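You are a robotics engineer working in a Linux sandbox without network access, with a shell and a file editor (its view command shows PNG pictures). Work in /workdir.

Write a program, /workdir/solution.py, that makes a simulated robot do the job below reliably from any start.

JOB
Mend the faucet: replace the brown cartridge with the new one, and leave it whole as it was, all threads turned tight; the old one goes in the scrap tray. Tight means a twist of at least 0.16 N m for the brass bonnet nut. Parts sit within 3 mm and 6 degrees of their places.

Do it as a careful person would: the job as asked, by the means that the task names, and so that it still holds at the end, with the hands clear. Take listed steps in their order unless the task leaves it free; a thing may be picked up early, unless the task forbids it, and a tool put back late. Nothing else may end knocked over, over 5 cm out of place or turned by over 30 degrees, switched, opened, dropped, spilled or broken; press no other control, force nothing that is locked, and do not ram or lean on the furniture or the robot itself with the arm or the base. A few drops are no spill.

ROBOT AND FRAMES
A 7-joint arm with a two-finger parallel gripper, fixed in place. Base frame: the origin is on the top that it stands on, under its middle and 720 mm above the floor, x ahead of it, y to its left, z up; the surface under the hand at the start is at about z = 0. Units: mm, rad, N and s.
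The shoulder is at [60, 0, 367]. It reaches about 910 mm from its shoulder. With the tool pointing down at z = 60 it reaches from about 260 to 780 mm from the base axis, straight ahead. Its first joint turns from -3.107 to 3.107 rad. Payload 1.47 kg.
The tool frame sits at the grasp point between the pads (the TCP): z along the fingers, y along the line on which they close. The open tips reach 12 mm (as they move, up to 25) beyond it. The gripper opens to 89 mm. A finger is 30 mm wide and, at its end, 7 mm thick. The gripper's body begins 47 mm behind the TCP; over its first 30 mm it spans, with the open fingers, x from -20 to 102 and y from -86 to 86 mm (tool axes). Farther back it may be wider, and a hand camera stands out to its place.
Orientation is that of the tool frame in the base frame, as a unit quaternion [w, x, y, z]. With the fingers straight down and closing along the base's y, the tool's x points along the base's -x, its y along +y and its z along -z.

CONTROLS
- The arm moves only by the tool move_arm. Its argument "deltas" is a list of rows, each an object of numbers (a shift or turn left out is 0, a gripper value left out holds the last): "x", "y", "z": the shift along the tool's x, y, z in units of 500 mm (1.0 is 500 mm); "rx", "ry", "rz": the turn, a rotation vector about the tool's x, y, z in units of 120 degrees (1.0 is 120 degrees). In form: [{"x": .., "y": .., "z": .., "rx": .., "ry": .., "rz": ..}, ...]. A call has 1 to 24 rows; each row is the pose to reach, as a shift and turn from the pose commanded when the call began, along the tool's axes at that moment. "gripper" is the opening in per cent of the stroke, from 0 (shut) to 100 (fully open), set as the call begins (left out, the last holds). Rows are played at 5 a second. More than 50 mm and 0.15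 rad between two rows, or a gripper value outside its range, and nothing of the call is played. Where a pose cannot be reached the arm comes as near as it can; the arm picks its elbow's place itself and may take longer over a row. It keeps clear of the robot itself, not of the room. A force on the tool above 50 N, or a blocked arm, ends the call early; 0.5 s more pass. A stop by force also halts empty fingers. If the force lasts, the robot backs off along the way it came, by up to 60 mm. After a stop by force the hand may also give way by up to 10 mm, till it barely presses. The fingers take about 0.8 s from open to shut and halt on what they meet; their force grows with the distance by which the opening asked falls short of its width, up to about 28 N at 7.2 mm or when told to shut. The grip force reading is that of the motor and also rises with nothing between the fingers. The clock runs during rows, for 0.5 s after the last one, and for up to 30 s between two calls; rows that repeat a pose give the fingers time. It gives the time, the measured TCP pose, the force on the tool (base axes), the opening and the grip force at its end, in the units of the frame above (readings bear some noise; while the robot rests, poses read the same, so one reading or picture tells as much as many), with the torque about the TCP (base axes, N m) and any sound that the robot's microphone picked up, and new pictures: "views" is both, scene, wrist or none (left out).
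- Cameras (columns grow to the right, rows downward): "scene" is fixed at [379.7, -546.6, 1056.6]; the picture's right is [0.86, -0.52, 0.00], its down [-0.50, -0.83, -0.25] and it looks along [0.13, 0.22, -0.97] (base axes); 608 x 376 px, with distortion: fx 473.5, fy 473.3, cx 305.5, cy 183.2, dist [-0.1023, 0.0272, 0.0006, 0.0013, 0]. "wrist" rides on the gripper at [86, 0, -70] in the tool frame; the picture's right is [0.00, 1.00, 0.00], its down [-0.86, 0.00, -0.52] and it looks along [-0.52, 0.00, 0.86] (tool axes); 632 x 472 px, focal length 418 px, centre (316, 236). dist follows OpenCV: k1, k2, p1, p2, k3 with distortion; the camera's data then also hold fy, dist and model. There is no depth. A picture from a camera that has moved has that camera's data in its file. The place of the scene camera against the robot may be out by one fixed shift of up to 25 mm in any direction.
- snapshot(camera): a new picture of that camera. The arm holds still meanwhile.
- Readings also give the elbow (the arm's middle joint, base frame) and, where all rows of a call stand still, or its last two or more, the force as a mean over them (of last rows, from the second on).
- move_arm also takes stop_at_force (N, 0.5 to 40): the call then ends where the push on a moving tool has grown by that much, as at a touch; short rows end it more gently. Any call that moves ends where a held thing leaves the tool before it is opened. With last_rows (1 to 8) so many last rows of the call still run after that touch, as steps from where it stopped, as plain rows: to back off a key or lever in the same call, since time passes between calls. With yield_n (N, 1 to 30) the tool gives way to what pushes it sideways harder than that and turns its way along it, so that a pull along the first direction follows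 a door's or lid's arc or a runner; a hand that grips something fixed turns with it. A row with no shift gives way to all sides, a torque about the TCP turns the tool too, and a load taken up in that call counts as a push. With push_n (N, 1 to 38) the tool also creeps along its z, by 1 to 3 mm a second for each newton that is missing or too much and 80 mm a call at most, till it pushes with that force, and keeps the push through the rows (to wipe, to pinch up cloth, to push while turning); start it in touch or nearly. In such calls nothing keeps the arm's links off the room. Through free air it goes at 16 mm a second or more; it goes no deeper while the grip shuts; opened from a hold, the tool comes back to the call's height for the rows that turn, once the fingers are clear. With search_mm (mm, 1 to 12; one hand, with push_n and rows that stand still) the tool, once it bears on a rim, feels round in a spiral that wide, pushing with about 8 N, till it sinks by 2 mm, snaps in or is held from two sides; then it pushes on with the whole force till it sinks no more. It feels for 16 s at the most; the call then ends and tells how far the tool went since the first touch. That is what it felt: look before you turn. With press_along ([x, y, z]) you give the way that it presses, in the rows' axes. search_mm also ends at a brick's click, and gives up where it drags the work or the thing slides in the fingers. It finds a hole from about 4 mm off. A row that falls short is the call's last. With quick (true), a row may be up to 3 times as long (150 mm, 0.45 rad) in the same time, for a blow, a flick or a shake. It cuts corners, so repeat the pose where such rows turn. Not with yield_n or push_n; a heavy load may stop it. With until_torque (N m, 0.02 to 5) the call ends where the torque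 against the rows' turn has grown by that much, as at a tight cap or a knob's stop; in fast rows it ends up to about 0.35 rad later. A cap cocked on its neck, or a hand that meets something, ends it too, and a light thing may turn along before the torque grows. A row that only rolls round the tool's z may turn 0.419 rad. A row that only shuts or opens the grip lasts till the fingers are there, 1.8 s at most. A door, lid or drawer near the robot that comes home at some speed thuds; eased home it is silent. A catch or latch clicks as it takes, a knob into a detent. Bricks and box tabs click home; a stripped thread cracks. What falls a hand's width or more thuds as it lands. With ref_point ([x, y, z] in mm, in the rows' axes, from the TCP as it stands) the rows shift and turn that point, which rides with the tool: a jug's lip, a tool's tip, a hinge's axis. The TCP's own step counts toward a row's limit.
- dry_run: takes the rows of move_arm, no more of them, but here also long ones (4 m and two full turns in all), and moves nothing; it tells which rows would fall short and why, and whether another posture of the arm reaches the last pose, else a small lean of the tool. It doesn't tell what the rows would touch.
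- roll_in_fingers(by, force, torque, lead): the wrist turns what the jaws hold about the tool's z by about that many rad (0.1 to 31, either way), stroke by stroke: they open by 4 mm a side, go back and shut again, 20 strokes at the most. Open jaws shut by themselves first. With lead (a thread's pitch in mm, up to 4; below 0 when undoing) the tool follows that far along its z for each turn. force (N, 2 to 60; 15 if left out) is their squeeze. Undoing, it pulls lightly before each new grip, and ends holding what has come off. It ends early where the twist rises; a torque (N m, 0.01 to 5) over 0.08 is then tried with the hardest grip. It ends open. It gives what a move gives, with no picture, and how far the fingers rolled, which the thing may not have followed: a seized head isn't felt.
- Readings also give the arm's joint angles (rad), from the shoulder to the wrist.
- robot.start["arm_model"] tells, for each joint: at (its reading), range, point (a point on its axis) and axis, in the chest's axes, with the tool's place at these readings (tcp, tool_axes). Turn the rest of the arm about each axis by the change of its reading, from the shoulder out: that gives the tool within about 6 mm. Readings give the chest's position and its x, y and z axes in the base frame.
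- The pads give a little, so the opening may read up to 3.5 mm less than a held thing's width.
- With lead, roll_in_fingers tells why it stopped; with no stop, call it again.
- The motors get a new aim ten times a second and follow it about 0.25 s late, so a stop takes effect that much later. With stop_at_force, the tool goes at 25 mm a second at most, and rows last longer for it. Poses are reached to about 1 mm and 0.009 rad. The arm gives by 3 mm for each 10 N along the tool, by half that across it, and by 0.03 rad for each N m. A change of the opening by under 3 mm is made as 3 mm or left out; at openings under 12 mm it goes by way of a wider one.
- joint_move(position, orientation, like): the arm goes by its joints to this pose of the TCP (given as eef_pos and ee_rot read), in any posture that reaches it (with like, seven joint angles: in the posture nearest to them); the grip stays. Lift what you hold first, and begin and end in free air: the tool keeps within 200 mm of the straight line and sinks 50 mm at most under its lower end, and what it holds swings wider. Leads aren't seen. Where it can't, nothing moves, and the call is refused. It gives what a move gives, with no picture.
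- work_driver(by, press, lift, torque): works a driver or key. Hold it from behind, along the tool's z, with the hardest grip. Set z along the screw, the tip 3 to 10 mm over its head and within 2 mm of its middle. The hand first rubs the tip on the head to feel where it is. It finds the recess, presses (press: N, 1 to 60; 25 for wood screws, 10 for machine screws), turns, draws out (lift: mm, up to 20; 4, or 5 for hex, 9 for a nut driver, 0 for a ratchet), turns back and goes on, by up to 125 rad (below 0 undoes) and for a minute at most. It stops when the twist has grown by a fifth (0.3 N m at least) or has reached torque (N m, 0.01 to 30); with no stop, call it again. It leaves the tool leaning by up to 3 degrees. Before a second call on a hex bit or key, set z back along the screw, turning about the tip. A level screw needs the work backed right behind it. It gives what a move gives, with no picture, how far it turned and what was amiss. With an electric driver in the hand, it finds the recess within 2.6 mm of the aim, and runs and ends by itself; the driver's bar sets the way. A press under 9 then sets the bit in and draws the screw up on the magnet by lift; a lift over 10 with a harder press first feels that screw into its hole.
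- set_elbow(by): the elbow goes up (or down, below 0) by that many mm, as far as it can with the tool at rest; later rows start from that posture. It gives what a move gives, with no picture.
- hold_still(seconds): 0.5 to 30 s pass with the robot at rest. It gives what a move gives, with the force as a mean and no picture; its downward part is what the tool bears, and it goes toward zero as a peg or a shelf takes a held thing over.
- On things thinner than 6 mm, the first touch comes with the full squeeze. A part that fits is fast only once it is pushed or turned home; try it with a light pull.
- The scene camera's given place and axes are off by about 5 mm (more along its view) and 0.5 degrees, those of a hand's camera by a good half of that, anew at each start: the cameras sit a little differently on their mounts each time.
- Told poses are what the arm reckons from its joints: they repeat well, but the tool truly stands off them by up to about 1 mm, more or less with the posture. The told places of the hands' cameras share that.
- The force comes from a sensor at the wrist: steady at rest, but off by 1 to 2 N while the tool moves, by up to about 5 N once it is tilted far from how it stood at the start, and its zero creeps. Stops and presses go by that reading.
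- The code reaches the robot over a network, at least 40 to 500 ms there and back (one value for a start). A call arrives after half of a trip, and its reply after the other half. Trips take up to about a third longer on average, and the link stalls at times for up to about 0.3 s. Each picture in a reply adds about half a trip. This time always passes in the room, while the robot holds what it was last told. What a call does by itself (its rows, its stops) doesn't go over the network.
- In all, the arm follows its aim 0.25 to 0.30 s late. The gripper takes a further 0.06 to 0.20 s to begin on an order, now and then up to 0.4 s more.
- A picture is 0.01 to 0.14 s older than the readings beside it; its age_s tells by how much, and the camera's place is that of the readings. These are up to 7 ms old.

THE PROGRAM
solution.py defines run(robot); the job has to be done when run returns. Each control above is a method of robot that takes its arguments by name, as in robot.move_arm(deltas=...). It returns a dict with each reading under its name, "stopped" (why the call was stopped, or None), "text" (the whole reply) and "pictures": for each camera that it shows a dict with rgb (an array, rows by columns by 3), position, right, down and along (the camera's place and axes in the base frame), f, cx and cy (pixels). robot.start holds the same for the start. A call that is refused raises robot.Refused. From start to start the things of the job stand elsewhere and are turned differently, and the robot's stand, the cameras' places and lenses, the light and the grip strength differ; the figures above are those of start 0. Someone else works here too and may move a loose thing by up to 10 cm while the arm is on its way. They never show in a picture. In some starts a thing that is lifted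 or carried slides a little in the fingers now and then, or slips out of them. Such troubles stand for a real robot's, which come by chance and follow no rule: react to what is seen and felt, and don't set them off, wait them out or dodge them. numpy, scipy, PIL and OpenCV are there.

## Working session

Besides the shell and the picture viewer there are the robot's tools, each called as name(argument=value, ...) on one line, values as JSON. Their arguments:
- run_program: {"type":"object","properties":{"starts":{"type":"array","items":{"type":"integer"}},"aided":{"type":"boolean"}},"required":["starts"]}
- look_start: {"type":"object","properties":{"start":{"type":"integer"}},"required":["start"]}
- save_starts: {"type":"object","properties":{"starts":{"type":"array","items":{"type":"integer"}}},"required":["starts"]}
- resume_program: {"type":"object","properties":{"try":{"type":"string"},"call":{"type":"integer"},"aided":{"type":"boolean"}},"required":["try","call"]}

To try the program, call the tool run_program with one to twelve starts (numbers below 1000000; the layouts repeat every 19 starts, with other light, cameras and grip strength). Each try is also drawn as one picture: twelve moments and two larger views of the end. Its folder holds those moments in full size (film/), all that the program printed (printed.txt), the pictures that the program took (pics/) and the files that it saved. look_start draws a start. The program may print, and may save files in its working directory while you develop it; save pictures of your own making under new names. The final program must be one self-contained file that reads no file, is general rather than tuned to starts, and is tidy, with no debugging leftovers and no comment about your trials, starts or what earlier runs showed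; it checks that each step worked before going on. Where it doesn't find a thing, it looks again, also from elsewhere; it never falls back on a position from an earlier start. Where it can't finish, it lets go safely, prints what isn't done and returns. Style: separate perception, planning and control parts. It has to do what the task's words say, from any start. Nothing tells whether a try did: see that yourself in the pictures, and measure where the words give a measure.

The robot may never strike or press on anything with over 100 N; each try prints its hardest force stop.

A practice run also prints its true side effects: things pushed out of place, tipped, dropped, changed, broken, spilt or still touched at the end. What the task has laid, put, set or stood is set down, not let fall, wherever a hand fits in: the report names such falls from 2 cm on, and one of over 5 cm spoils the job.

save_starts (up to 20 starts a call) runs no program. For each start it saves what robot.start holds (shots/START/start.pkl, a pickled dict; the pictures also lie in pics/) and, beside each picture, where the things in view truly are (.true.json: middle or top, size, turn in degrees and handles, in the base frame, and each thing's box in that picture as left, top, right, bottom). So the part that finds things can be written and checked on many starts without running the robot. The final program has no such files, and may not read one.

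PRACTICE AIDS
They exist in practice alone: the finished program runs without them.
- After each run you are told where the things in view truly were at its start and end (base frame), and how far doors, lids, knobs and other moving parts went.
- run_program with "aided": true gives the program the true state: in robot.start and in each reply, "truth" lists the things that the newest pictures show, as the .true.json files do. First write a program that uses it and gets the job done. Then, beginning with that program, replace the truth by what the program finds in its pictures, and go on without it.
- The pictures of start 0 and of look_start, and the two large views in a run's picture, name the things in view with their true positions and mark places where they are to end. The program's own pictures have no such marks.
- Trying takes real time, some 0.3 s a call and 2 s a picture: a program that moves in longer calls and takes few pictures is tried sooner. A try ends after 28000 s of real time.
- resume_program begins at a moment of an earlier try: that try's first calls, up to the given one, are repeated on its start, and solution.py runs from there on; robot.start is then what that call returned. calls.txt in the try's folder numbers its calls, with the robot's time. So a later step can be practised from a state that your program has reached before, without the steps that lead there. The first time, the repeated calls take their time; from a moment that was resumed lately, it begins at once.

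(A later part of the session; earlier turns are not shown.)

```bash
cd /workdir/dev && cat p3_plan.py p4_arm.py
```

```text
# ======================================================================================
# Planning: poses of the hand
# ======================================================================================

CLEAR_Z = 105.0         # above every loose thing, wherever it may stand
HOVER_Z = 236.0         # the TCP's height for looking at the faucet
OVERVIEW = 430.0        # the camera's distance for a wide look
BACK_LEAN = -0.6        # from this lean, the hand can tip a fallen part up by a quarter turn
STEEP_LEAN = 0.85       # beyond this, the hand must point to a side, or the wrist flips over


def hand_points(opening):
    """Points on the outside of the hand, in the tool frame."""
    tip, half = tip_reach(opening), opening / 2
    points = [[x, side * (half + out), z] for side in (-1, 1) for x in (-15, 0, 15)
              for out, z in ((0, tip), (7, tip), (0, tip - 18), (11, tip - 18), (22, tip - 35), (32, -35), (40, -50))]
    points += [[x, y, -50] for x in (-22, 0, 22) for y in (-40, -20, 0, 20, 40)]
    points += [[x, y, z] for x in (45, 65, 85, 105) for y in (-45, -22, 0, 22, 45) for z in (-47, -85)]
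    points += [[118, y, z] for y in (-45, 0, 45) for z in (-75, -120)]
    points += [[50 * math.cos(a), 62 * math.sin(a), z] for z in (-85, -130, -180, -240, -300) for a in np.arange(12) * math.pi / 6]
    return np.array(points, float)


def stretch(place, axes):
    """The distance from the shoulder to the wrist at this pose of the TCP."""
    finger = axes[:, 2]
    knee = place - HAND_LENGTH * finger
    outward = at(toward(bearing(knee)), 0)
    return np.linalg.norm(knee - 76.0 * unit(outward - finger * (outward @ finger)) - SHOULDER)


def cramped(place, axes):
    """Whether the wrist would come too near the robot's own body."""
    return radius(place - HAND_LENGTH * axes[:, 2]) < 215.0


def reachable(place, axes):
    return (stretch(place, axes) < FULL_STRETCH and not cramped(place, axes)
            and abs(wrap(heading_and_lean(axes)[0] - bearing(place))) < ROLL_LIMIT)


def drawn_in(place, axes):
    """The pose, brought toward the robot as far as its reach demands."""
    while stretch(place, axes) > FULL_STRETCH + 2.0 and radius(place) > 400.0:
        place = place - at(2.0 * toward(bearing(place)), 0.0)
    return place, axes


def headings(xy, step, span):
    """Headings of the hand at a place, the most natural first."""
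    count = int(span / step + 1e-6)
    return [bearing(xy) + step * i for i in sorted(range(-count, count + 1), key=abs)]


def viewpoint(xy):
    """TCP and axes for a wide look at a place on the mat, or None if there is no such pose."""
    for lean in (TOP_DOWN_LEAN, 0.3, 0.75, 0.0, 0.95):
        for heading in headings(xy, 0.5, 1.5):
            axes = hand_axes(heading, lean)
            place = at(xy, MAT_Z) - axes @ (CAMERA_PLACE + OVERVIEW * CAMERA_SIGHT)
            if reachable(place, axes):
                return at(place, max(place[2], 320.0)), axes
    return None


@dataclass
class Grip:
    place: np.ndarray
    axes: np.ndarray
    width: float
    square: bool    # straight from above on a standing part, as fitting it needs


def grip_at(part, pose, heading, lean=0.0):
    axes = hand_axes(heading, lean)
    if lean == 0.0 and pose.quarters == 0:
        return Grip(pose.point(part.tip_height) + tip_reach(part.grip_width) * UP, axes, part.grip_width, True)
    by_its_ends = abs(axes[:, 1] @ pose.up) > 0.7
    width = part.height if by_its_ends else part.width
    pad = pose.point(part.height / 2 if by_its_ends else min(23.7, 0.62 * part.height))
    floor = pose.point(part.height / 2)[2] - (part.width if pose.quarters == 1 else part.height) / 2
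    pad[2] = max(pad[2], floor + 1.5 + 10.0 * math.cos(lean) + 15.0 * abs(math.sin(lean)))
    return Grip(pad - (tip_reach(width) - 10.0) * axes[:, 2], axes, width, False)


def upright_lean(held):
    """The hand's lean at which a part, lying at `held` in the tool frame, is upright; or on end, if held by its ends."""
    upward = held.front if abs(held.up[1]) > 0.7 else held.up
    return math.atan2(upward[0], -upward[2])


def setting_down(part, held, xy, floor, heading, lean):
    """TCP and axes at which a held part just touches a level surface, with its middle over `xy`."""
    axes = hand_axes(heading, lean)
    pose = held.moved(axes, np.zeros(3))
    lowest = min(pose.foot[2], pose.point(part.height)[2]) - part.width / 2 * math.sin(pose.tilt)
    return at(xy[:2] - pose.point(part.height / 2)[:2], floor - lowest), axes


def sweep(start, end, step, turn_step, wrist_roll=0.0):
    """Poses along a straight line, with the wrist rolling the way round that its last joint allows."""
    (p0, axes0), (p1, axes1) = start, end
    (h0, lean0), (h1, lean1) = heading_and_lean(axes0), heading_and_lean(axes1)
    turn = wrap(h1 - h0)
    if abs(turn) > 0.05:
        wound = wrap(h0 - bearing(p0) + wrist_roll) - wrist_roll
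        turn = wrap(bearing(p1) - bearing(p0)) + wrap(h1 - bearing(p1)) - wound
    askew0, askew1 = (Rotation.from_matrix(hand_axes(*heading_and_lean(axes)).T @ axes).as_rotvec() for axes in (axes0, axes1))
    angle = math.hypot(turn, lean1 - lean0) + np.linalg.norm(askew1 - askew0)
    count = max(1, math.ceil(max(np.linalg.norm(p1 - p0) / step, angle / turn_step)))
    return [(p0 + (p1 - p0) * t, hand_axes(h0 + turn * t, lean0 + (lean1 - lean0) * t) @ spin(askew0 + (askew1 - askew0) * t))
            for t in np.linspace(0, 1, count + 1)]


def legs(start, goals, step, turn_step, wrist_roll):
    """The poses on the way to each of several goals in turn."""
    for goal in goals:
        if np.linalg.norm(goal[0] - start[0]) > 0.3 or not np.allclose(goal[1], start[1], atol=0.006):
            yield sweep(start, goal, step, turn_step, wrist_roll)[1:]
            if abs(wrap(heading_and_lean(goal[1])[0] - heading_and_lean(start[1])[0])) > 0.05:
                wrist_roll = 0.0
            start = goal


def route(start, end, wrist_roll):
    """Goals that lead from one pose to another: straight, or with the hand upright where a lean would hinder the arm."""
    way = sweep(start, end, 20.0, 0.2, wrist_roll)
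    if len(way) < 4 or not any(cramped(place, axes) or heading_and_lean(axes)[1] > STEEP_LEAN for place, axes in way):
        return [end]
    return [(place, hand_axes(heading_and_lean(axes)[0])) for place, axes in (start, end)] + [end]


def next_peck(misses):
    """Where to try for a hole next, from the (aimed, reached) offsets at which the part stood on a rim."""
    cells = level_grid(4.0, 0.25)[:, :2]
    belief = (1 + ((cells / [1.3, 0.9]) ** 2).sum(axis=1)) ** -2.0
    for miss in misses:
        for offset, doubt in zip(miss, (0.3, 0.85)):
            belief *= 1 - doubt * np.exp(-(np.linalg.norm(cells - offset, axis=1) / 0.65) ** 4)
    chance = np.exp(-0.5 * (np.linalg.norm(cells[:, None] - cells, axis=2) / 0.5) ** 2) @ belief
    return cells[chance.argmax()]


# ======================================================================================
# Planning: what stands where
# ======================================================================================

def footprint(part, pose):
    top = pose.place(part.boxes)[..., 2].max() if on_end(part, pose) else (
        max(pose.foot[2], pose.point(part.height)[2]) + part.width / 2 * math.sin(pose.tilt))
    blocks = [bar(pose.foot, pose.point(part.height), part.width / 2, top)]
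    if part is LEVER:
        blocks.append(bar(pose.foot, pose.foot + pose.front * (LEVER_LENGTH - 8), 11.0, top))
    return blocks


class Bench:
    """The known places of all things, and the poses of the hand that keep clear of them."""

    def __init__(self, mat, plate, tray):
        self.mat = mat                  # its heading points away from the instruction card
        self.plate = plate              # its heading points along the spout
        self.tray = tray
        self.stack = [OLD, WASHER, NUT, RING, DOME, LEVER]
        self.loose = {}                 # part: the pose in which it rests
        self.doubted = []               # places where a close look did not show the part expected
        self.bumps = []                 # blocks for things that were felt and not seen
        self.axis_on_plate = np.zeros(2)
        self.stem_on_plate = standing((0, 0), 0.0)
        self.facing = 0.0               # the hand's heading at the faucet, against the spout's

    @property
    def axis(self):
        return self.plate.place(self.axis_on_plate)

    @property
    def work_heading(self):
        return self.plate.heading + self.facing

    def choose_facing(self):
        self.facing = 0.0 if abs(wrap(self.plate.heading - bearing(self.axis))) < 1.8 else math.pi

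    def seat(self, part):
        return standing(self.axis, part.seat_z, self.plate.heading)

    def stem_at(self, z):
        stem = self.stem_on_plate.moved(self.plate.pose.axes, self.plate.pose.foot)
        return stem.point((z - stem.foot[2]) / stem.up[2])[:2]

    def floor(self, xy):
        """The height of the surface at a place."""
        for slab, z in ((self.plate, PLATE_Z), (self.tray, TRAY_FLOOR_Z), (self.mat, MAT_Z)):
            if slab.outside(xy) < 0:
                return z
        return 0.0

    def faucet(self):
        blocks = [post(self.axis, 28.0, COLLAR_Z), bar(self.axis, self.axis + 108.0 * toward(self.plate.heading), 13.0, 92.0)]
        return blocks + [block for part in self.stack for block in footprint(part, self.seat(part))]

    def strewn(self, but=None):
        return [block for part, pose in self.loose.items() if part is not but for block in footprint(part, pose)]

    def obstacles(self, but=None):
        return [self.plate, self.tray] + self.faucet() + self.strewn(but) + self.bumps

    def may_show(self, part, point, eye):
        """Whether a place is on the table, free for a part, and not hidden by the faucet."""
        sight = point + np.arange(0.0, 200.0, 5.0)[:, None] * unit(eye - point)
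        return (self.mat.outside(point) < 110.0 and self.surround_gap(at(point, 0.0)) > -10.0
                and all(block.gap(sight).min() > 0 for block in self.faucet())
                and all(block.outside(point) > 0 for block in self.strewn(part))
                and sum(apart(point, place) < 12.0 for place in self.doubted) < 2)

    def surround_gap(self, points):
        """Distance to the leaning card behind the mat and to whatever stands beyond its far end."""
        local = self.mat.local(points)
        behind = -local[..., 0] - MAT_HALF[0] - 12.0
        card = np.maximum(points[..., 2] * 0.454 - behind * 0.891, points[..., 2] - 268.0)
        far = -np.sign(self.mat.local(SHOULDER)[1]) * local[..., 1] - MAT_HALF[1]
        rim = np.maximum(5.0 - far, points[..., 2] - 62.0)
        heap = np.maximum(35.0 - far, points[..., 2] - 120.0)
        return np.minimum(card, np.minimum(rim, heap))

    def gap(self, points, blocks):
        return float(min(self.surround_gap(points).min(), *(block.gap(points).min() for block in blocks)))

    def clear_height(self, poses, points):
        """The lowest TCP height at which points of the tool frame are above everything, at all these poses."""
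        swept = np.vstack([points @ axes.T + at(place, 0) for place, axes in poses])
        blocks, height = self.obstacles(), CLEAR_Z - swept[:, 2].min()
        while height < 420.0 and self.gap(swept + height * UP, blocks) < 12.0:
            height += 5.0
        return height

    def choose_grip(self, part, pose):
        """The grip on a loose part that leaves the hand most room, or None if it is out of reach."""
        blocks, hand, options = self.obstacles(part), hand_points(part.opening), []
        fallen, along = pose.quarters > 0 and part is not OLD, lengthwise(part, pose)
        for lean in (0.0, 0.3, 0.5, 0.65, 0.8) * (not on_end(part, pose)) + (BACK_LEAN,) * fallen:
            if along is None:
                choice = headings(pose.foot, 0.2, 2.2 if lean <= 0 else 0.8)
            elif pose.quarters == 0:
                choice = [along + self.facing]
            else:
                choice = [along] + [along + math.pi] * (lean >= 0)
            for heading in choice:
                grip = grip_at(part, pose, heading, lean)
                if reachable(grip.place, grip.axes):
                    room = min(self.gap(hand @ grip.axes.T + grip.place, blocks), 20.0)
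                    merit = room + 3.0 * min(room - 3.0, 0) - 2.0 * abs(wrap(heading - bearing(grip.place))) - 25.0 * abs(lean)
                    options.append((merit + 50.0 * (lean < 0 and room > 4.0), grip))
        return max(options, key=lambda option: option[0])[1] if options else None

    def choose_spot(self, part, held, near):
        """TCP and axes for setting a held part down on a free place of the mat, as upright as can be; or None."""
        lean = next(lean for lean in (wrap(upright_lean(held) + k * math.pi / 2) for k in (0, -1, 1, 2))
                    if -0.65 < lean < 1.1)
        blocks = self.obstacles(part)
        spots = self.mat.place(grid([1, 0, 0], [0, 1, 0], (105, 345), 15.0)[:, :2])
        free = np.min([block.outside(spots) for block in blocks], axis=0) - part.width / 2
        cost = np.linalg.norm(spots - near[:2], axis=1) + 8.0 * np.maximum(55.0 - free, 0)
        hand = hand_points(part.opening)
        best = (math.inf, None)
        for i in np.argsort(cost):
            if cost[i] > best[0]:
                break
            if free[i] < 15.0 or not 275.0 < radius(spots[i]) < 660.0:
                continue
            for heading in headings(spots[i], 0.4, 2.0)[5:] if lean > STEEP_LEAN else headings(spots[i], 0.4, 1.6):
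                place, axes = setting_down(part, held, spots[i], MAT_Z, heading, lean)
                pose = held.moved(axes, place)
                along = lengthwise(part, pose) if pose.quarters else None
                again = grip_at(part, pose, heading if along is None else along, BACK_LEAN * (pose.quarters > 0))
                if reachable(place, axes) and reachable(again.place, again.axes) and self.mat.outside(pose.place(part.boxes)).max() < -10.0:
                    points = np.vstack([hand @ axes.T + place, hand @ again.axes.T + again.place, *pose.place(part.boxes)])
                    room = self.gap(points, blocks)
                    total = cost[i] + 25.0 * max(28.0 - room, 0) + 10.0 * abs(wrap(heading - bearing(place)))
                    if room > 5.0 and total < best[0]:
                        best = (total, (place, axes))
        return best[1]

    def choose_tray_spot(self, held):
        """TCP and axes for setting the old cartridge down in the tray, or None if that is out of reach."""
        level = (upright_lean(held) + 0.6) % (math.pi / 2) - 0.6
        lying = abs(level - upright_lean(held)) > 1.0
        blocks, hand, options = self.faucet() + self.strewn(OLD), hand_points(OLD.opening), []
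        along = [self.tray.heading, self.tray.heading + math.pi]
        for more, inward in ((0.0, 0.0), (0.0, 15.0), (0.15, 15.0), (0.3, 10.0), (0.45, 0.0), (0.6, 0.0)):
            xy = self.tray.middle - inward * toward(bearing(self.tray.middle))
            for heading in along if lying else headings(xy, 0.4, 1.6):
                place, axes = setting_down(OLD, held, xy, TRAY_FLOOR_Z, heading, level + more)
                if reachable(place, axes):
                    room = min(self.gap(hand @ axes.T + place, blocks), 20.0)
                    options.append((room - 2.0 * abs(wrap(heading - bearing(place))) - 40.0 * more - 0.1 * inward, place, axes))
        return max(options, key=lambda option: option[0])[1:] if options else None


# ======================================================================================
# Control: the arm
# ======================================================================================

class Mishap(Exception):
    """A step has failed; a fresh look and another try may mend that."""


def need(thing, complaint):
    if thing is None or (isinstance(thing, (bool, np.bool_)) and not thing):
        raise Mishap(complaint)
    return thing


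class Arm:
    """Moves in base-frame poses, and keeps track of the pose that was commanded."""

    def __init__(self, robot):
        self.robot = robot
        self.mounting = np.zeros(6)                 # the wrist camera's true pose against the told one
        self.bias, self.looks = np.zeros(3), 0      # the TCP's reading against the place that the camera's data give
        self.idle_force = np.zeros(3)
        self.fell_short = False
        self.read(robot.start)
        self.resync()

    def read(self, reply):
        self.place = np.array(reply["eef_pos"], float) - self.bias
        w, x, y, z = reply["ee_rot"]
        self.axes = Rotation.from_quat([x, y, z, w]).as_matrix()
        self.opening = float(reply["width"])
        upright = self.axes[2, 2] < -0.98           # only then does the last joint tell how far the hand is wound
        self.wrist_roll = float(reply["joint angles"][6]) if upright else 0.0
        self.flipped = reply["joint angles"][5] < -0.2 and self.axes[2, 2] < -0.8
        self.elbow = np.array(reply["elbow"], float)
        self.force = np.array(reply.get("mean force", reply["contact_force"]), float) - self.idle_force
        self.stopped = reply.get("stopped") or ""
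        self.heard = str(reply.get("heard") or "")

    def resync(self):
        """Take the measured pose for the commanded one, which is not known after some calls."""
        self.aim, self.aim_axes, self.readings = self.place.copy(), self.axes.copy(), 0

    def learn(self):
        """Use a reading taken in free air: for the force's zero, and for the estimate of the commanded pose."""
        self.idle_force, self.force = self.idle_force + self.force, np.zeros(3)
        self.readings += 1
        gain = max(1.0 / self.readings, 0.25)
        self.aim = self.aim + gain * (self.place - self.aim)
        self.aim_axes = spin(gain * Rotation.from_matrix(self.axes @ self.aim_axes.T).as_rotvec()) @ self.aim_axes

    def look(self):
        picture = self.robot.snapshot(camera="wrist")["pictures"]["wrist"]
        told = View(picture)
        axes = told.axes @ CAMERA_AXES.T
        place = told.place - axes @ CAMERA_PLACE
        self.looks += 1
        drift = (self.place - place) / min(self.looks, 12)
        self.bias, self.place, self.aim = self.bias + drift, self.place - drift, self.aim - drift
        return View(picture, (place, axes, self.opening), self.mounting)

    def row(self, place, axes):
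        shift = self.aim_axes.T @ (place - self.aim) / 500.0
        turn = Rotation.from_matrix(self.aim_axes.T @ axes).as_rotvec() / math.radians(120)
        return dict(zip(("x", "y", "z", "rx", "ry", "rz"), map(float, [*shift, *turn])))

    def play(self, poses, opening=None, **options):
        """Run through poses; True if a touch that was asked for ended them early."""
        if opening is not None:
            options["gripper"] = float(np.clip(100.0 * opening / FULL_OPENING, 0, 100))
        for first in range(0, len(poses), 24):
            batch = poses[first:first + 24]
            reply = self.robot.move_arm(deltas=[self.row(*pose) for pose in batch], **options)
            self.read(reply)
            options.pop("gripper", None)
            if "as much as was asked" in self.stopped:
                way = unit(batch[-1][0] - self.aim)
                self.aim = self.aim + way * ((self.place - self.aim) @ way)
                return True
            self.aim, self.aim_axes = batch[-1]
            if self.stopped or "out of reach" in reply["text"] and np.linalg.norm(self.place - self.aim) > 3.0:
                self.resync()
                self.fell_short = not self.stopped
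                raise Mishap(self.stopped or "the arm fell short")
        return False

    def move(self, *goals, opening=None):
        """Go through free air, pausing at each goal."""
        start = (self.aim, self.aim_axes)
        poses = [pose for leg in legs(start, goals, 45.0, 0.14, self.wrist_roll) for pose in leg + leg[-1:]]
        if opening is not None and abs(opening - self.opening) > 1.5:
            poses += (poses or [start])[-1:] * (3 - len(poses))
        if poses:
            self.play(poses, opening)
            self.learn()

    def raise_elbow(self):
        """Bring the elbow back up if it has swung out to a side, where it could touch things."""
        wrist = self.place - HAND_LENGTH * self.axes[:, 2]
        if abs((self.elbow - SHOULDER)[:2] @ toward(bearing(wrist) + math.pi / 2)) > 75.0:
            self.read(self.robot.set_elbow(by=300.0))

    def untangle(self):
        """Go up and take an easy posture, if the arm could not follow or its wrist has flipped over."""
        if not self.fell_short and not self.flipped:
            return
        with suppress(Mishap):
            self.lift(EASY_Z)
        heading = bearing(self.place)
        x, y, z, w = Rotation.from_matrix(hand_axes(heading)).as_quat().tolist()
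        if self.place[2] > EASY_Z - 100.0:
            with suppress(self.robot.Refused):
                self.read(self.robot.joint_move(position=at(SHOULDER[:2] + EASY_RADIUS * toward(heading), EASY_Z).tolist(),
                                                orientation=[w, x, y, z], like=[heading, *EASY_POSTURE]))
                self.resync()
        self.fell_short = False

    def unwind(self):
        """Roll the wrist back if it is at the end of its range."""
        if abs(self.wrist_roll) > ROLL_LIMIT + 0.15:
            self.play([(self.aim, self.aim_axes @ spin([0, 0, -math.copysign(0.4, self.wrist_roll)]))] * 2)

    def shift(self, by, step=45.0, rest=0, **options):
        """Move in a straight line, with the hand's axes just as they are."""
        by = np.asarray(by, float)
        count = max(1, math.ceil(np.linalg.norm(by) / step))
        poses = [(self.aim + by * (i + 1) / count, self.aim_axes) for i in range(count)]
        return self.play(poses + poses[-1:] * rest, **options)

    def wait(self, seconds, **options):
        self.shift([0, 0, 0], rest=round(5 * seconds), **options)

    def jaws(self, opening):
        self.wait(0.4 * (opening > 0), opening=opening)

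    def lift(self, z):
        """Go up to a height, and inward as far as the reach demands."""
        if z > self.aim[2]:
            self.shift(drawn_in(at(self.aim, z), self.aim_axes)[0] - self.aim, step=22.0, rest=1)

    def sink(self, z, step, force=3.0):
        """Go down to a height unless something pushes back first; True at a touch."""
        return self.aim[2] > z and self.shift((z - self.aim[2]) * UP, step=step, stop_at_force=force)

    def strain(self, step, limit):
        """Push down or pull up in short steps, giving way to side loads, up to a force; yields how far each step got."""
        for _ in range(30):
            before = self.place[2]
            if abs(self.force[2]) > limit:
                return
            self.shift(at(SIDE_GIVE * self.force[:2], step), rest=2)
            yield abs(self.place[2] - before)

    def relax(self):
        """End a push or a pull where the hand now is."""
        self.shift(self.place - self.aim, step=3.0, rest=1)

    def roll(self, **options):
        """Turn what is in the jaws; gives the angle."""
        reply = self.robot.roll_in_fingers(**options)
        self.read(reply)
        self.resync()
        return abs(float(reply.get("fingers rolled", 0.0)))
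```

```bash
cd /workdir/dev && cat p5_job.py
```

```text
# ======================================================================================
# Control: looking, carrying and setting down
# ======================================================================================

class Handler:
    """Finds things, takes them and puts them down, and keeps the bench's record true."""

    def __init__(self, robot):
        self.robot = robot
        self.arm = Arm(robot)
        self.bench = None
        self.part = None                # what is in the hand,
        self.held = None                # its pose in the tool frame
        self.gripped = 0.0              # and the opening on it
        self.last_seen = {}

    @property
    def load(self):
        """Boxes around the held part, in the tool frame."""
        return self.held.place(self.part.boxes) if self.part else []

    @property
    def carried(self):
        return self.held.moved(self.arm.axes, self.arm.place)

    def check_hold(self):
        if self.part and self.arm.opening < self.gripped - 3.0:
            raise Mishap("it slipped out of the fingers")

    def go(self, *goals, opening=None):
        self.arm.move(*goals, opening=opening)
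        self.check_hold()

    def cross(self, place, axes, opening=None):
        """Go over everything to a pose, or to the lowest clear height above it."""
        arm = self.arm
        arm.untangle()
        start = (arm.aim, arm.aim_axes)
        way = route(start, (place, axes), arm.wrist_roll)
        end, height = place[2], max(place[2], arm.aim[2])
        if self.bench:
            points = np.vstack([hand_points(max(arm.opening, opening or 0.0)), *self.load])
            passed = [start, *itertools.chain(*legs(start, way, 20.0, 0.2, arm.wrist_roll))]
            end = max(end, self.bench.clear_height([(place, axes)], points))
            height = max(end, self.bench.clear_height(passed, points))
        goals = [(at(arm.aim, max(height, arm.aim[2])), arm.aim_axes)]
        goals += [(at(xy, height), turned) for xy, turned in way] + [(at(place, end), axes)]
        arm.raise_elbow()
        self.go(*(drawn_in(*goal) for goal in goals), opening=opening)
        arm.raise_elbow()

    def rise(self):
        """Go straight up until hand and load are clear of everything."""
        arm = self.arm
        arm.unwind()
        arm.lift(self.bench.clear_height([(arm.aim, arm.aim_axes)], np.vstack([hand_points(arm.opening), *self.load])))
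        self.check_hold()

    def overviews(self, places):
        """Wide looks at those of the places that the camera can get over."""
        for pose in filter(None, map(viewpoint, places)):
            self.cross(*pose)
            yield self.arm.look().past(self.load)

    def around(self, xy, distance):
        return [xy[:2] + distance * toward(self.bench.mat.heading + turn) for turn in np.array([1, 3, 5, 7]) * math.pi / 4]

    def find_faucet(self):
        """Look for the faucet again after it has been moved."""
        bench, views = self.bench, []
        for view in self.overviews([bench.axis] + self.around(bench.axis, 120.0)):
            views.append(view)
            plate = find_plate(views, bench.mat)
            if plate and any(match(PLATE, refine(PLATE, plate.pose, [seen], [4, 4, 0, 0, 0, 0.04]), seen) > 0.4 for seen in views):
                plate.heading += math.pi * (abs(wrap(plate.heading - bench.plate.heading)) > math.pi / 2)
                bench.plate = plate.at_pose(refine(PLATE, plate.pose, views, [4, 4, 0, 0, 0, 0.04]))
                return
        raise Mishap("the faucet is not to be seen")

    def find_tray(self):
        bench, views = self.bench, []
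        for view in self.overviews([bench.tray.middle] + self.around(bench.tray.middle, 120.0)):
            views.append(view)
            tray = find_tray(views, bench.tray.middle, 200.0)
            if tray:
                bench.tray = tray
                return view
        raise Mishap("the tray is not to be seen")

    def visit(self, opening=None):
        """Hover over the faucet and bring its place up to date; gives the picture."""
        bench = self.bench
        for _ in range(4):
            self.cross(at(bench.axis, HOVER_Z), hand_axes(bench.work_heading), opening)
            view = self.arm.look()
            plate = follow_plate(view.past(self.load), bench.plate)
            if plate is None:
                self.find_faucet()
                continue
            moved = apart(plate.middle, bench.plate.middle)
            if self.part is None or moved > 1.5:
                bench.plate = plate
            if moved < 4.0:
                return view
        raise Mishap("the faucet's place stays unclear")

    def locate(self, part):
        """Find a part that is not where it should be: on the faucet, or anywhere on the table."""
        bench = self.bench
        near = self.last_seen.get(part, bench.mat.middle)
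        stations = [bench.mat.place([x, y]) for x in (50.0, -50.0) for y in (-280.0, -95.0, 95.0, 280.0)]
        places = [near] + self.around(near, 110.0) + sorted(stations, key=lambda station: apart(station, near))
        for count, view in enumerate(self.overviews(places)):
            pose = search(part, view, bench)
            if pose:
                bench.loose[part] = pose
                return
            if count == 0 and find_on_axis(part, bench.seat(part), self.visit(), 45.0, 4.0)[1] > 0.45:
                break
        else:
            bench.doubted = []
            need(apart(near, bench.axis) < 60.0, "it is not to be seen")
        bench.stack.append(part)

    def follow(self, view):
        """Note if the held part has slid or swung in the fingers; gives the slide."""
        place, axes, _ = view.hand
        before = self.held.moved(axes, place)
        after, _ = follow_in_hand(self.part, before, view)
        slide = before.foot[2] - after.foot[2]
        if abs(slide) > 2.2 or before.up @ after.up < math.cos(0.05):
            self.held = after.within(axes, place)
            return slide
        return 0.0

    def close_on(self, part, pose, grip):
        """Come down around a part and grip it."""
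        arm = self.arm
        self.go((at(grip.place, arm.aim[2]), grip.axes))
        self.last_seen[part] = pose.foot
        if arm.sink(grip.place[2], 4.8, force=5.0):
            tips = [arm.place + arm.axes @ [0.0, side * (arm.opening / 2 + 4.0), tip_reach(arm.opening)] for side in (-1, 1)]
            self.bench.bumps += [post(tip, 6.0, tip[2]) for tip in tips]
            raise Mishap("the fingers met something on their way down")
        arm.jaws(0.0)
        need(-2.5 < arm.opening - grip.width < 2.0, f"the jaws shut to {arm.opening:.0f} mm, not on it")
        if part is not LEVER and pose.quarters == 0:
            pose = standing(pose.foot, pose.foot[2], heading_and_lean(arm.axes)[0])
        self.part, self.held, self.gripped = part, pose.within(arm.axes, arm.place), arm.opening
        self.held.foot[1] -= self.held.point(part.height / 2)[1]
        self.forget(part)
        self.bench.doubted, self.bench.bumps = [], []
        view = arm.look()
        place, axes, _ = view.hand
        centred, score = centre_in_hand(part, self.held.moved(axes, place), view)
        if score > 0.4:
            self.held = centred.within(axes, place)

    def forget(self, part):
        self.bench.loose.pop(part, None)
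        if part in self.bench.stack:
            self.bench.stack.remove(part)

    def release(self):
        part, self.part = self.part, None
        self.last_seen[part] = self.carried.foot
        self.arm.jaws(self.gripped + 8.0 if on_end(part, self.carried) else part.opening)

    def pick(self, part):
        """Take a loose part from where it rests; tells whether the grip is square."""
        bench = self.bench
        for _ in range(4):
            guess = bench.loose[part]
            planned = need(bench.choose_grip(part, guess), "it is out of reach")
            self.last_seen[part] = guess.foot
            self.cross(planned.place, planned.axes, part.opening)
            heading, lean = heading_and_lean(planned.axes)
            self.forget(part)
            if on_end(part, guess):         # it then mirrors the mat, and only the jaws can tell that it is there
                pose = guess
                break
            pose = find_resting(part, guess, self.arm.look())
            if pose is None:
                bench.doubted.append(guess.point(part.height / 2))
                raise Mishap("it is not where it was")
            bench.loose[part] = pose
            if lengthwise(part, pose) is not None:
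                heading += wrap(lengthwise(part, pose) - lengthwise(part, guess))
            if apart(pose.foot, guess.foot) < 5.0:
                break
        grip = grip_at(part, pose, heading, round(lean, 6))
        self.close_on(part, pose, grip)
        self.rise()
        return grip.square

    def set_down(self, place, axes, floor):
        """Lower the held part by touch, let go, and see how it rests."""
        arm, part, bench = self.arm, self.part, self.bench
        self.go((at(place, arm.aim[2]), axes))
        touched = arm.sink(place[2] + 8.0, 4.8) or arm.sink(place[2] - 8.0, 2.5)
        self.check_hold()
        pose, height = self.carried, arm.place[2] - place[2]
        if height > 12.0:
            bench.bumps.append(post(pose.foot, 25.0, floor + height))
            raise Mishap("something is in its way")
        need(touched, "it found nothing to stand on")
        self.release()
        level = spin(unit(np.cross(UP, pose.up)) * (pose.quarters * math.pi / 2 - pose.tilt))
        middle = at(pose.point(part.height / 2), floor + (part.width if pose.quarters == 1 else part.height) / 2)
        guess = Pose(middle + np.clip(0.6 * height, -0.8, 0.8) * UP - level @ pose.up * part.height / 2, level @ pose.axes)
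        bench.loose[part] = guess
        self.rise()
        if not on_end(part, guess):
            self.forget(part)
            bench.loose[part] = need(find_resting(part, guess, arm.look()), "it did not stay as it was put")

    def park(self):
        """Put the held part on a free place of the mat."""
        near = self.arm.place
        self.cross(*need(self.bench.choose_spot(self.part, self.held, near), "there is no free place for it"))
        self.follow(self.arm.look())
        place, axes = need(self.bench.choose_spot(self.part, self.held, self.carried.point(self.part.height / 2)),
                           "there is no free place for it")
        self.cross(place, axes)
        self.set_down(place, axes, MAT_Z)

    def recover(self, part):
        """After a mishap: get clear, and settle where the part is."""
        arm = self.arm
        arm.wait(1.0)
        if self.part and arm.opening < self.gripped - 3.0:
            self.last_seen[self.part], self.part = self.carried.foot, None
        if self.part is None:
            arm.jaws(max(part.opening, min(arm.opening + 12.0, FULL_OPENING)))
            self.rise()
            if part not in self.bench.stack and part not in self.bench.loose:
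                self.locate(part)
```

```bash
cd /workdir/dev && cat p6_job.py; cat w.py st.py b.sh f.sh lg.sh
```

```text
# ======================================================================================
# Control: the job
# ======================================================================================

THREAD_LEAD = 1.5
TIGHTENING_TORQUE = 0.25
DOME_PRESS_OPENING = 18.0
SEATED_WITHIN = {NEW: 14.0, WASHER: 6.0, NUT: 6.5, RING: 6.0, DOME: 4.5, LEVER: 4.0}    # before it is pressed or turned


class Repair(Handler):
    """The steps of the job. Each one checks its result and raises Mishap if that is wrong."""

    def survey(self):
        """Find the mat, the faucet, the tray and the new cartridge."""
        mat = find_mat([View(self.robot.snapshot(camera="scene")["pictures"]["scene"])])
        if mat is None:
            mat = find_mat(list(self.overviews([SHOULDER[:2] + 520.0 * toward(turn) for turn in np.arange(-1.8, 1.81, 0.6)])))
        need(mat, "the mat is not to be seen")
        views, plate, tray = [], None, None
        for across in (0.0, 70.0, -70.0):
            stations = [mat.place([across, along]) for along in (-260.0, 0.0, 260.0)]
            views += self.overviews(sorted(stations, key=lambda station: -radius(station)))
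            mat = find_mat(views, mat.middle, 90.0, 4.0) or mat
            plate, tray = find_plate(views, mat), find_tray(views, mat.middle, 450.0)
            if plate and tray:
                break
        self.bench = Bench(mat, need(plate, "the faucet is not to be seen"), need(tray, "the tray is not to be seen"))
        self.last_seen[NEW] = max((mat.place([0.0, along]) for along in (-300.0, 300.0)), key=radius)
        for view in views:
            pose = search(NEW, view, self.bench)
            if pose:
                self.bench.loose[NEW] = pose
                break

    def calibrate(self):
        """Learn how the wrist camera truly sits, by looking at the faucet from several sides."""
        bench, arm = self.bench, self.arm
        sightings, error = [], math.inf
        poses = [viewpoint(bench.axis)] + [(at(bench.axis, z), hand_axes(bearing(bench.axis) + turn)) for turn, z in
                                           ((0.0, 300.0), (-1.6, 240.0), (0.0, 236.0), (1.6, 240.0), (0.8, 265.0), (-0.8, 265.0))]
        for pose in filter(None, poses):
            self.cross(*pose)
            sighting = sight_marks(arm.look(), bench.plate)
            if sighting:
                sightings.append(sighting)
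                arm.mounting, bench.plate, error = calibrate(sightings, bench.plate)
                if error > 2.5 or len(sightings) >= 5:
                    break
        if len(sightings) < 3 or error > 2.5:
            arm.mounting = np.zeros(6)
            self.find_faucet()
            raise Mishap("the views of the faucet disagree")
        bench.choose_facing()

    def take_off(self, part):
        """Grip the uppermost part on the faucet, free it and lift it clear."""
        bench = self.bench
        view = self.visit(part.opening)
        seat = bench.seat(part)
        pose, score = find_on_axis(part, seat, view, 0.0, 3.0)
        if part in self.last_seen:
            lodged, better = find_on_axis(part, seat, view, 45.0, 4.0)
            if better > score + 0.1 and lodged.foot[2] > seat.foot[2] + 3.0:
                pose, score = lodged, better
        elif part is NUT and score > 0.55 and apart(pose.foot, bench.plate.middle) < 1.5:
            bench.axis_on_plate = bench.plate.local(pose.foot)
        if score < 0.3 or part is DOME and pose.foot[2] < seat.foot[2] + 3.0:
            pose = seat
        self.close_on(part, pose, grip_at(part, standing(pose.foot, pose.foot[2]), bench.work_heading))
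        if part is NUT:
            self.unscrew()
        self.draw_out()

    def unscrew(self):
        arm, bench = self.arm, self.bench
        self.part = None
        bench.stack.append(NUT)
        harder = {}
        for _ in range(5):
            arm.roll(by=-30.0, force=30.0, lead=-THREAD_LEAD, **harder)
            if "come off" in arm.stopped:
                foot = arm.place[2] - tip_reach(NUT.grip_width) - NUT.tip_height
                pose = standing(arm.place, foot, heading_and_lean(arm.axes)[0])
                self.part, self.held, self.gripped = NUT, pose.within(arm.axes, arm.place), arm.opening
                self.forget(NUT)
                return
            harder = {"torque": 0.6} if arm.stopped else {}
        raise Mishap("it does not come off its thread")

    def draw_out(self):
        """Pull the held part up in short steps until nothing holds it, then lift it off the faucet."""
        arm, part = self.arm, self.part
        start, gone = arm.aim.copy(), 0.0
        for gained in arm.strain(1.8, 38.0):
            gone += gained
            self.check_hold()
            if gone > 2.0 and abs(arm.force[2]) < 3.5 or gone > 24.0:
                break
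        if abs(arm.force[2]) >= 3.5:
            arm.shift(start - arm.aim, step=3.0)
            self.release()
            self.bench.stack.append(part)
            raise Mishap("it does not come loose")
        self.rise()
        if abs(self.follow(arm.look())) > 0.0:
            self.rise()

    def lay_aside(self, part):
        """Get a part off the faucet, or out of the hand, and onto the mat."""
        if part in self.bench.stack:
            self.take_off(part)
        elif self.part:
            self.withdraw()
        if self.part:
            self.park()

    def withdraw(self):
        if apart(self.carried.foot, self.bench.axis) < 15.0 and self.carried.foot[2] < STEM_Z:
            self.draw_out()
        else:
            self.rise()

    def in_tray(self):
        pose = self.bench.loose.get(OLD)
        return pose is not None and self.bench.tray.outside(pose.point(25.0)) < -10.0

    def scrap(self, part):
        """Put the old cartridge in the tray."""
        bench = self.bench
        if self.in_tray():
            return
        if part in bench.stack:
            self.take_off(part)
        elif self.part:
            self.withdraw()
        else:
            self.pick(part)
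        for _ in range(3):
            self.cross(*need(bench.choose_tray_spot(self.held), "the tray is out of reach"))
            view = self.arm.look()
            self.follow(view)
            place, axes = need(bench.choose_tray_spot(self.held), "the tray is out of reach")
            if is_tray_floor(view.past(self.load), self.held.moved(axes, place).point(25.0)):
                self.set_down(place, axes, TRAY_FLOOR_Z)
                need(self.in_tray(), "it is not in the tray")
                return
            self.find_tray()
        raise Mishap("the tray's place stays unclear")

    def install(self, part):
        """Put a part on the faucet and make it fast."""
        bench = self.bench
        if part not in bench.stack and part not in bench.loose and self.part is None:
            self.locate(part)
        for _ in range(5):
            self.lay_aside(part)
            if self.pick(part):
                break
        else:
            raise Mishap("it cannot be gripped squarely")
        self.fit(part)
        if part is NEW:
            self.press_cartridge()
        if part is NUT:
            self.tighten()
        else:
            self.release()
            bench.stack.append(part)
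        self.rise()
        if part is DOME:
            self.press_dome()
        self.inspect(part)

    def fit(self, part):
        """Bring the held part over the faucet and lower it onto its seat."""
        bench = self.bench
        slide = self.follow(self.visit())
        need(part is not NEW or abs(slide) < 2.2, "it has slid in the fingers")
        axes = hand_axes(bench.work_heading, upright_lean(self.held))
        if part is LEVER:
            axes = spin(wrap(bench.plate.heading - heading_of(axes @ self.held.front)) * UP) @ axes
        stem = bench.stem_at(STEM_Z if part is LEVER else NECK_Z)
        target = bench.axis if part in (NEW, NUT, DOME) else stem
        above = at(stem if part is NUT else target, (COLLAR_Z if part is NEW else STEM_Z) + 7.0) - axes @ self.held.foot
        self.go((at(above, max(above[2], self.arm.aim[2])), axes), (above, axes))
        if part is NUT:
            self.thread(stem, part.seat_z + 10.3, part.seat_z + 9.0)
        need(self.thread(target, part.seat_z + SEATED_WITHIN[part], part.seat_z - 5.0), "it finds no seat")

    def thread(self, target, level, bottom):
        """Lower the held part over a place till its foot is under `level`; where it stands on a rim, try beside.

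        Tells whether it then bears on something.
        """
        arm = self.arm
        offset = arm.aim_axes @ self.held.foot
        centre, aside, lift, misses, rim = target - offset[:2], np.zeros(2), 0.0, [], math.inf
        for _ in range(22):
            way = at(centre + aside - arm.aim[:2], 0.0)
            if lift or np.linalg.norm(way) > 0.4:
                arm.play([(arm.aim + lift * UP + share * way, arm.aim_axes) for share in (0.0, 0.5, 1.0)])
            touched = arm.sink(bottom - offset[2], 2.0, 7.0 if self.part is NEW else 3.0)
            self.check_hold()
            foot = arm.place[2] + offset[2]
            if foot < level:
                return touched
            if foot < rim - 3.0:
                misses, rim = [], foot
            misses.append((aside, arm.place[:2] - centre))
            aside, lift = next_peck(misses), 2.0
        raise Mishap("it does not go on")

    def press_cartridge(self):
        """Push it home with the finger tips on its shoulder."""
        arm = self.arm
        home = NEW.seat_z + CARTRIDGE.tubes[0][3] + tip_reach(NEW.grip_width)
        for gained in arm.strain(-1.6, 37.0):
            if arm.place[2] < home + 2.0 and gained < 0.4 and arm.force[2] > 18.0:
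                break
        depth = arm.place[2]
        arm.relax()
        self.check_hold()
        need(depth < home + 2.5, "it does not go home")

    def tighten(self):
        arm, turned = self.arm, 0.0
        self.part, self.last_seen[NUT] = None, self.carried.foot
        self.bench.stack.append(NUT)
        for _ in range(4):
            turned += arm.roll(by=31.0, force=30.0, lead=THREAD_LEAD, torque=TIGHTENING_TORQUE)
            if arm.stopped:
                break
        need("torque asked" in arm.stopped, "it does not draw tight")
        need(turned > 10.0, "it binds before it is down")

    def press_dome(self):
        """Click the dome home with the finger tips on its top, on either side of the stem."""
        arm = self.arm
        home = DOME.seat_z + DOME.height + tip_reach(DOME_PRESS_OPENING)
        self.visit(DOME_PRESS_OPENING)
        arm.sink(home + 8.0, 4.8) or arm.sink(home - 3.0, 2.0)
        need(abs(arm.place[2] - home) < 4.0, "it is not down on its seat")
        touch = arm.aim.copy()
        clicked = any(arm.heard for _ in arm.strain(-2.0, 34.0))
        depth = arm.place[2]
        arm.shift(touch - arm.aim, step=3.0)
        self.rise()
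        need(clicked or depth < home, "it does not click home")

    def inspect(self, part):
        """See that a part is on its seat, and how the stem stands for the next one."""
        bench = self.bench
        view = self.visit(NUT.opening)
        pose, score = find_on_axis(part, bench.seat(part), view, 0.0, 4.0)
        if score < 0.2:
            self.forget(part)
            raise Mishap("it is not seen on its seat")
        if part is LEVER:
            need(abs(wrap(heading_of(pose.front) - bench.plate.heading)) < math.radians(2.0), "it does not point along the spout")
            return
        covered = COLLAR_Z + 2.0 if part is NEW else part.seat_z + part.height
        stem = find_stem(bench.seat(NEW), view, covered) or bench.seat(NEW)
        bench.stem_on_plate = stem.within(bench.plate.pose.axes, bench.plate.pose.foot)

    def check_tray(self, part):
        """See that the old cartridge is still in the tray, and put it back if not."""
        if self.in_tray():
            self.last_seen[part] = self.bench.loose[part].foot
            self.find_tray()
            self.forget(part)
            self.locate(part)
        self.scrap(part)

    def attempt(self, step, part=None):
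        """Do a step, with several tries."""
        for count in range(8):
            try:
                if count and part:
                    self.recover(part)
                return step(part) if part else step()
            except Mishap as mishap:
                print(f"{part.name if part else step.__name__}: {mishap}")
        raise Mishap("no try worked")

    def leave(self):
        """End with empty, open fingers well above everything."""
        arm, part = self.arm, self.part
        if part:
            with suppress(Mishap, self.robot.Refused):
                self.recover(part)
                self.lay_aside(part)
        with suppress(Mishap, self.robot.Refused):
            if self.part:
                arm.sink(MAT_Z, 4.0)
        with suppress(Mishap, self.robot.Refused):
            arm.jaws(min(arm.opening + 12.0, FULL_OPENING))
            arm.lift(340.0)


def run(robot):
    repair = Repair(robot)
    steps = [("find the things", repair.survey, None), ("measure the faucet's place", repair.calibrate, None)]
    steps += [(f"take the {part.name} off", repair.lay_aside, part) for part in (LEVER, DOME, RING, NUT, WASHER)]
    steps += [("put the old cartridge in the tray", repair.scrap, OLD)]
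    steps += [(f"fit the {part.name}", repair.install, part) for part in (NEW, WASHER, NUT, RING, DOME, LEVER)]
    steps += [("see that the old cartridge is still in the tray", repair.check_tray, OLD)]
    try:
        while steps:
            repair.attempt(*steps[0][1:])
            steps.pop(0)
        print("The faucet is mended.")
    except (Mishap, robot.Refused) as trouble:
        print(f"Stopped ({trouble}). Not done: " + "; ".join(name for name, _, _ in steps) + ".")
    repair.leave()


import pickle, sys, traceback, time
np.set_printoptions(precision=2,suppress=True,linewidth=220)
LOG=open('log.txt','w')
def stack():
    f=sys._getframe(2); out=[]; part=None
    while f:
        s=f.f_locals.get('self')
        if isinstance(s,Handler):
            out.append(f.f_code.co_name)
            if isinstance(f.f_locals.get('part'),Part): part=f.f_locals['part'].name
        f=f.f_back
    return (part or '')+'/'+'.'.join(n for n in out[::-1] if n not in('attempt',))
def tilt_of(o):
    w,x,y,z=o['ee_rot']; return np.round(-57.3*Rotation.from_quat([x,y,z,w]).as_matrix()[:2,2],1).tolist()
class Spy:
    def __init__(s,robot): s.r=robot; s.start=robot.start; s.Refused=robot.Refused; s.n=0; s.tag='start'; s.shots=[]; s.last=robot.start; s.note(robot.start)
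    def note(s,o):
        pics={k:{**v,'rgb':cv2.imencode('.png',v['rgb'])[1]} for k,v in o['pictures'].items()}
        s.shots.append(dict(tag=s.tag,call=s.n,pictures=pics,truth=o.get('truth'),**{k:s.last.get(k) for k in('eef_pos','ee_rot','width')}))
        if o.get('truth'):
            LOG.write('     truth '+' | '.join(f"{t['name'].split()[-1] if 'cartr' not in t['name'] else t['name'].split()[0]} {t['centre']} y{t['yaw']} t{t['tilt']}" for t in o['truth'] if 'centre' in t and 'tilt' in t and any(k in t['name'] for k in('lever','dome','ring','nut','washer','cartridge','body')))+'\n')
    def __getattr__(s,name):
        def f(**k):
            s.tag=stack()
            o=getattr(s.r,name)(**k); s.n+=1
            if 'eef_pos' in o:
                s.last=o
                ex=[l for l in o['text'].split('\n') if not l.startswith('joints allow') and l.split(':')[0] not in ('stops so far','hardest press of base, trunk or arm so far','time','eef_pos','ee_rot','contact_force','moment','width','grasp_force','joint angles','elbow','chest position','chest axes','mean force')]
                LOG.write(f"{s.n} {s.tag} {name[:4]}{len(k.get('deltas',''))} { {a:round(b,2) if isinstance(b,float) else b for a,b in k.items() if not isinstance(b,list)} or ''} t{o['time']} p{o['eef_pos']} F{o['contact_force']} w{o['width']} q7 {o['joint angles'][6]}{' q56 '+str(o['joint angles'][4:6]) if abs(o['joint angles'][4])>1 else ''} Z{tilt_of(o)} M{o['moment']} E{o['elbow'][2]:.0f} {ex or ''}\n")
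            else: LOG.write(f"{s.n} {s.tag} {name} shot {len(s.shots)}\n")
            if o.get('pictures'): s.note(o)
            LOG.flush()
            return o
        return f
    def save(s): pickle.dump(s.shots,open('shots.pkl','wb'))
def show(x):
    if isinstance(x,Pose): return f"Pose({x.foot} h{math.degrees(heading_of(x.front)):.1f} up{x.up*57.3})"
    if isinstance(x,Slab): return f"Slab({x.middle} h{math.degrees(x.heading):.2f})"
    if isinstance(x,Part): return x.name
    if isinstance(x,Grip): return f"Grip({x.place} {np.array(heading_and_lean(x.axes))} {x.square})"
    if isinstance(x,(tuple,list)): return '('+', '.join(show(y) for y in x if not isinstance(y,(View,Bench)))+')'
    if isinstance(x,np.ndarray): return str(np.array(heading_and_lean(x))) if x.shape==(3,3) else str(x).replace('\n','')
    if isinstance(x,(float,np.floating)): return f"{x:.2f}"
    return str(x)[:60]
def traced(fn,args=True):
    def g(*a,**k):
        t=time.process_time(); r=fn(*a,**k)
        LOG.write(f"     > {fn.__name__}{show(a) if args else ''} = {show(r)} [{time.process_time()-t:.1f}s]\n"); return r
    return g
for _n in 'find_resting follow_plate find_on_axis find_stem centre_in_hand follow_in_hand search is_tray_floor'.split(): globals()[_n]=traced(globals()[_n])
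for _n in 'find_mat find_plate find_tray next_peck calibrate'.split(): globals()[_n]=traced(globals()[_n],False)
for _n in 'choose_grip choose_spot choose_tray_spot'.split(): setattr(Bench,_n,traced(getattr(Bench,_n),False))
_init=Mishap.__init__
def _said(self,*a): _init(self,*a); LOG.write(f"!!! MISHAP {a}\n")
Mishap.__init__=_said
_attempt=Repair.attempt
def dump(r):
    b=r.bench; nm=lambda d:{p.name:v for p,v in d.items()}
    return dict(mounting=r.arm.mounting,bias=r.arm.bias,looks=r.arm.looks,aim=r.arm.aim,aim_axes=r.arm.aim_axes,last_seen=nm(r.last_seen),
      slabs={k:vars(getattr(b,k)) for k in('mat','plate','tray')},stack=[p.name for p in b.stack],loose={k:vars(v) for k,v in nm(b.loose).items()},
      axis_on_plate=b.axis_on_plate,stem=vars(b.stem_on_plate),facing=b.facing)
STATES={}
def attempt(self,step,part=None):
    if self.bench:
        STATES[self.robot.n]=(step.__name__,part and part.name,copy.deepcopy(dump(self))); pickle.dump(STATES,open('states.pkl','wb'))
    return _attempt(self,step,part)
Repair.attempt=attempt
def restore(robot,path,call):
    d=pickle.load(open(path,'rb'))[call][2]; P={p.name:p for p in(LEVER,DOME,RING,NUT,WASHER,OLD,NEW)}
    r=Repair(robot); a=r.arm; a.mounting,a.bias,a.looks=d['mounting'],d['bias'],d['looks']; a.read(robot.start); a.aim,a.aim_axes=d['aim'],d['aim_axes']
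    b=r.bench=Bench(*(Slab(**d['slabs'][k]) for k in('mat','plate','tray'))); b.stack=[P[n] for n in d['stack']]; b.loose={P[n]:Pose(**v) for n,v in d['loose'].items()}
    b.axis_on_plate,b.stem_on_plate,b.facing=d['axis_on_plate'],Pose(**d['stem']),d['facing']; r.last_seen={P[n]:v for n,v in d['last_seen'].items()}
    return r
_run=run
def run(robot):
    spy=Spy(robot)
    try: _run(spy)
    except Exception: print(traceback.format_exc()[-1200:]); LOG.write(traceback.format_exc())
    finally: spy.save(); LOG.flush()


import random
def stress(robot,seed,chance,parts=None):
    rng=random.Random(seed); spy=Spy(robot); inner=Spy.__getattr__; box={'armed':False,'n':0}
    def move_arm(**k):
        r=box.get('r'); rows=k['deltas']; real=inner(spy,'move_arm')
        if r and box['armed'] and r.part and 'stop_at_force' not in k and len(rows)>=3 and abs(rows[-1]['x'])+abs(rows[-1]['y'])+abs(rows[-1]['z'])>0.04 and rng.random()<chance:
            i=rng.randrange(1,len(rows)-1); box['armed']=False; box['n']+=1
            real(**{**k,'deltas':rows[:i]})
            m=lambda w:(np.array([w['x'],w['y'],w['z']]),spin(np.array([w['rx'],w['ry'],w['rz']])*math.radians(120)))
            p0,R0=m(rows[i-1]); more=[]
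            for w in rows[i:i+3]:
                p,R=m(w); more.append(dict(zip('x y z rx ry rz'.split(),map(float,[*(R0.T@(p-p0)),*(Rotation.from_matrix(R0.T@R).as_rotvec()/math.radians(120))]))))
            o=real(deltas=more,gripper=min(100,(r.gripped+5)/.888)); o=real(deltas=[{}]*4); o=real(deltas=[{}],gripper=0.0)
            s=inner(spy,'snapshot')(camera='scene'); T={t['name']:t for t in s.get('truth',[])}
            key={'lever':'lever','dome':'dome','limit ring':'ring','bonnet nut':'nut','washer':'washer','old cartridge':'brown','new cartridge':'new c'}[r.part.name]
            t=[(t['centre'],t['tilt']) for n,t in T.items() if key in n]
            LOG.write(f"### SLIP {r.part.name} {spy.tag} at {o['eef_pos']} -> {t}\n")
            return {**o,'stopped':'the held thing left the tool (test)'}
        return real(**k)
    spy.move_arm=move_arm
    r=box['r']=Repair(spy)
    steps=[(r.survey,None),(r.calibrate,None)]+[(r.lay_aside,p) for p in (LEVER,DOME,RING,NUT,WASHER)]+[(r.scrap,OLD)]+[(r.install,p) for p in (NEW,WASHER,NUT,RING,DOME,LEVER)]+[(r.check_tray,OLD)]
    try:
        for step,part in steps:
            box['armed']=parts is None or part in parts
            try: r.attempt(step,part)
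            except Mishap as e:
                print('### FAILED',step.__name__,part and part.name); LOG.write(f'### FAILED {step.__name__} {part and part.name}\n')
                if r.part or part in (None,NEW) or step==r.lay_aside and part in r.bench.stack: break
        r.leave()
    except Exception: print(traceback.format_exc()[-1200:]); LOG.write(traceback.format_exc())
    finally: spy.save(); LOG.flush()
import builtins
def print(*a):
    s=' '.join(map(str,a))
    if s.startswith('###') or 'Traceback' in s or 'File "' in s: builtins.print(s)
def run(robot):
    stress(robot,int(abs(robot.start['pictures']['scene']['position'][0])*100),0.45)
#!/bin/bash
cd /workdir/dev; ./mk.sh p0_head.py p1_parts.py p2a_view.py p2b_bench.py p2c_fit.py p2d_parts.py p3_plan.py p4_arm.py p5_job.py p6_job.py "$@"
python -m py_compile ../solution.py && wc -l ../solution.py
#!/bin/bash
# f.sh run from to truthkey width
awk -v a=$2 -v b=$3 '/^[0-9]/{n=$1} n>=a&&n<=b' /workdir/runs/$1/log.txt | grep -v snapshot | sed -E "s/; the commanded pose now lies on the row's line, as far along as the tool got//; s/the force on the tool changed by as much as was asked/touch/; s/\{'stop_at_force': ([0-9.]+)\}/sf\1/; s/ +/ /g; s/\[ /[/g; s/\.0([],])/\1/g; s/M\[[^]]*\]//; s/ t[0-9]+\.[0-9] / /" | awk -v k="$4" '/truth/{n=split($0,a,"|"); for(i=1;i<=n;i++) if(a[i]~k) print "   T" a[i]; next} {print}' | cut -c1-${5:-200}
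#!/bin/bash
# lg.sh run from to : compact log
awk -v a=${2:-0} -v b=${3:-9999} '/^[0-9]/{n=$1} n>=a&&n<=b' /workdir/runs/$1/log.txt | sed -E "s/; the commanded pose now lies on the row's line, as far along as the tool got//; s/the force on the tool changed by as much as was asked/touch/; s/\{'stop_at_force': ([0-9.]+)\}/sf\1/; s/ +/ /g; s/\[ /[/g; s/\.0([],])/\1/g; s/up\[-?0\. -?0\. 57.3\]//g; s/ t0( |$)/ /g" | sed -E "s/ q7 [-0-9.]+//" | cut -c1-${4:-300}
```

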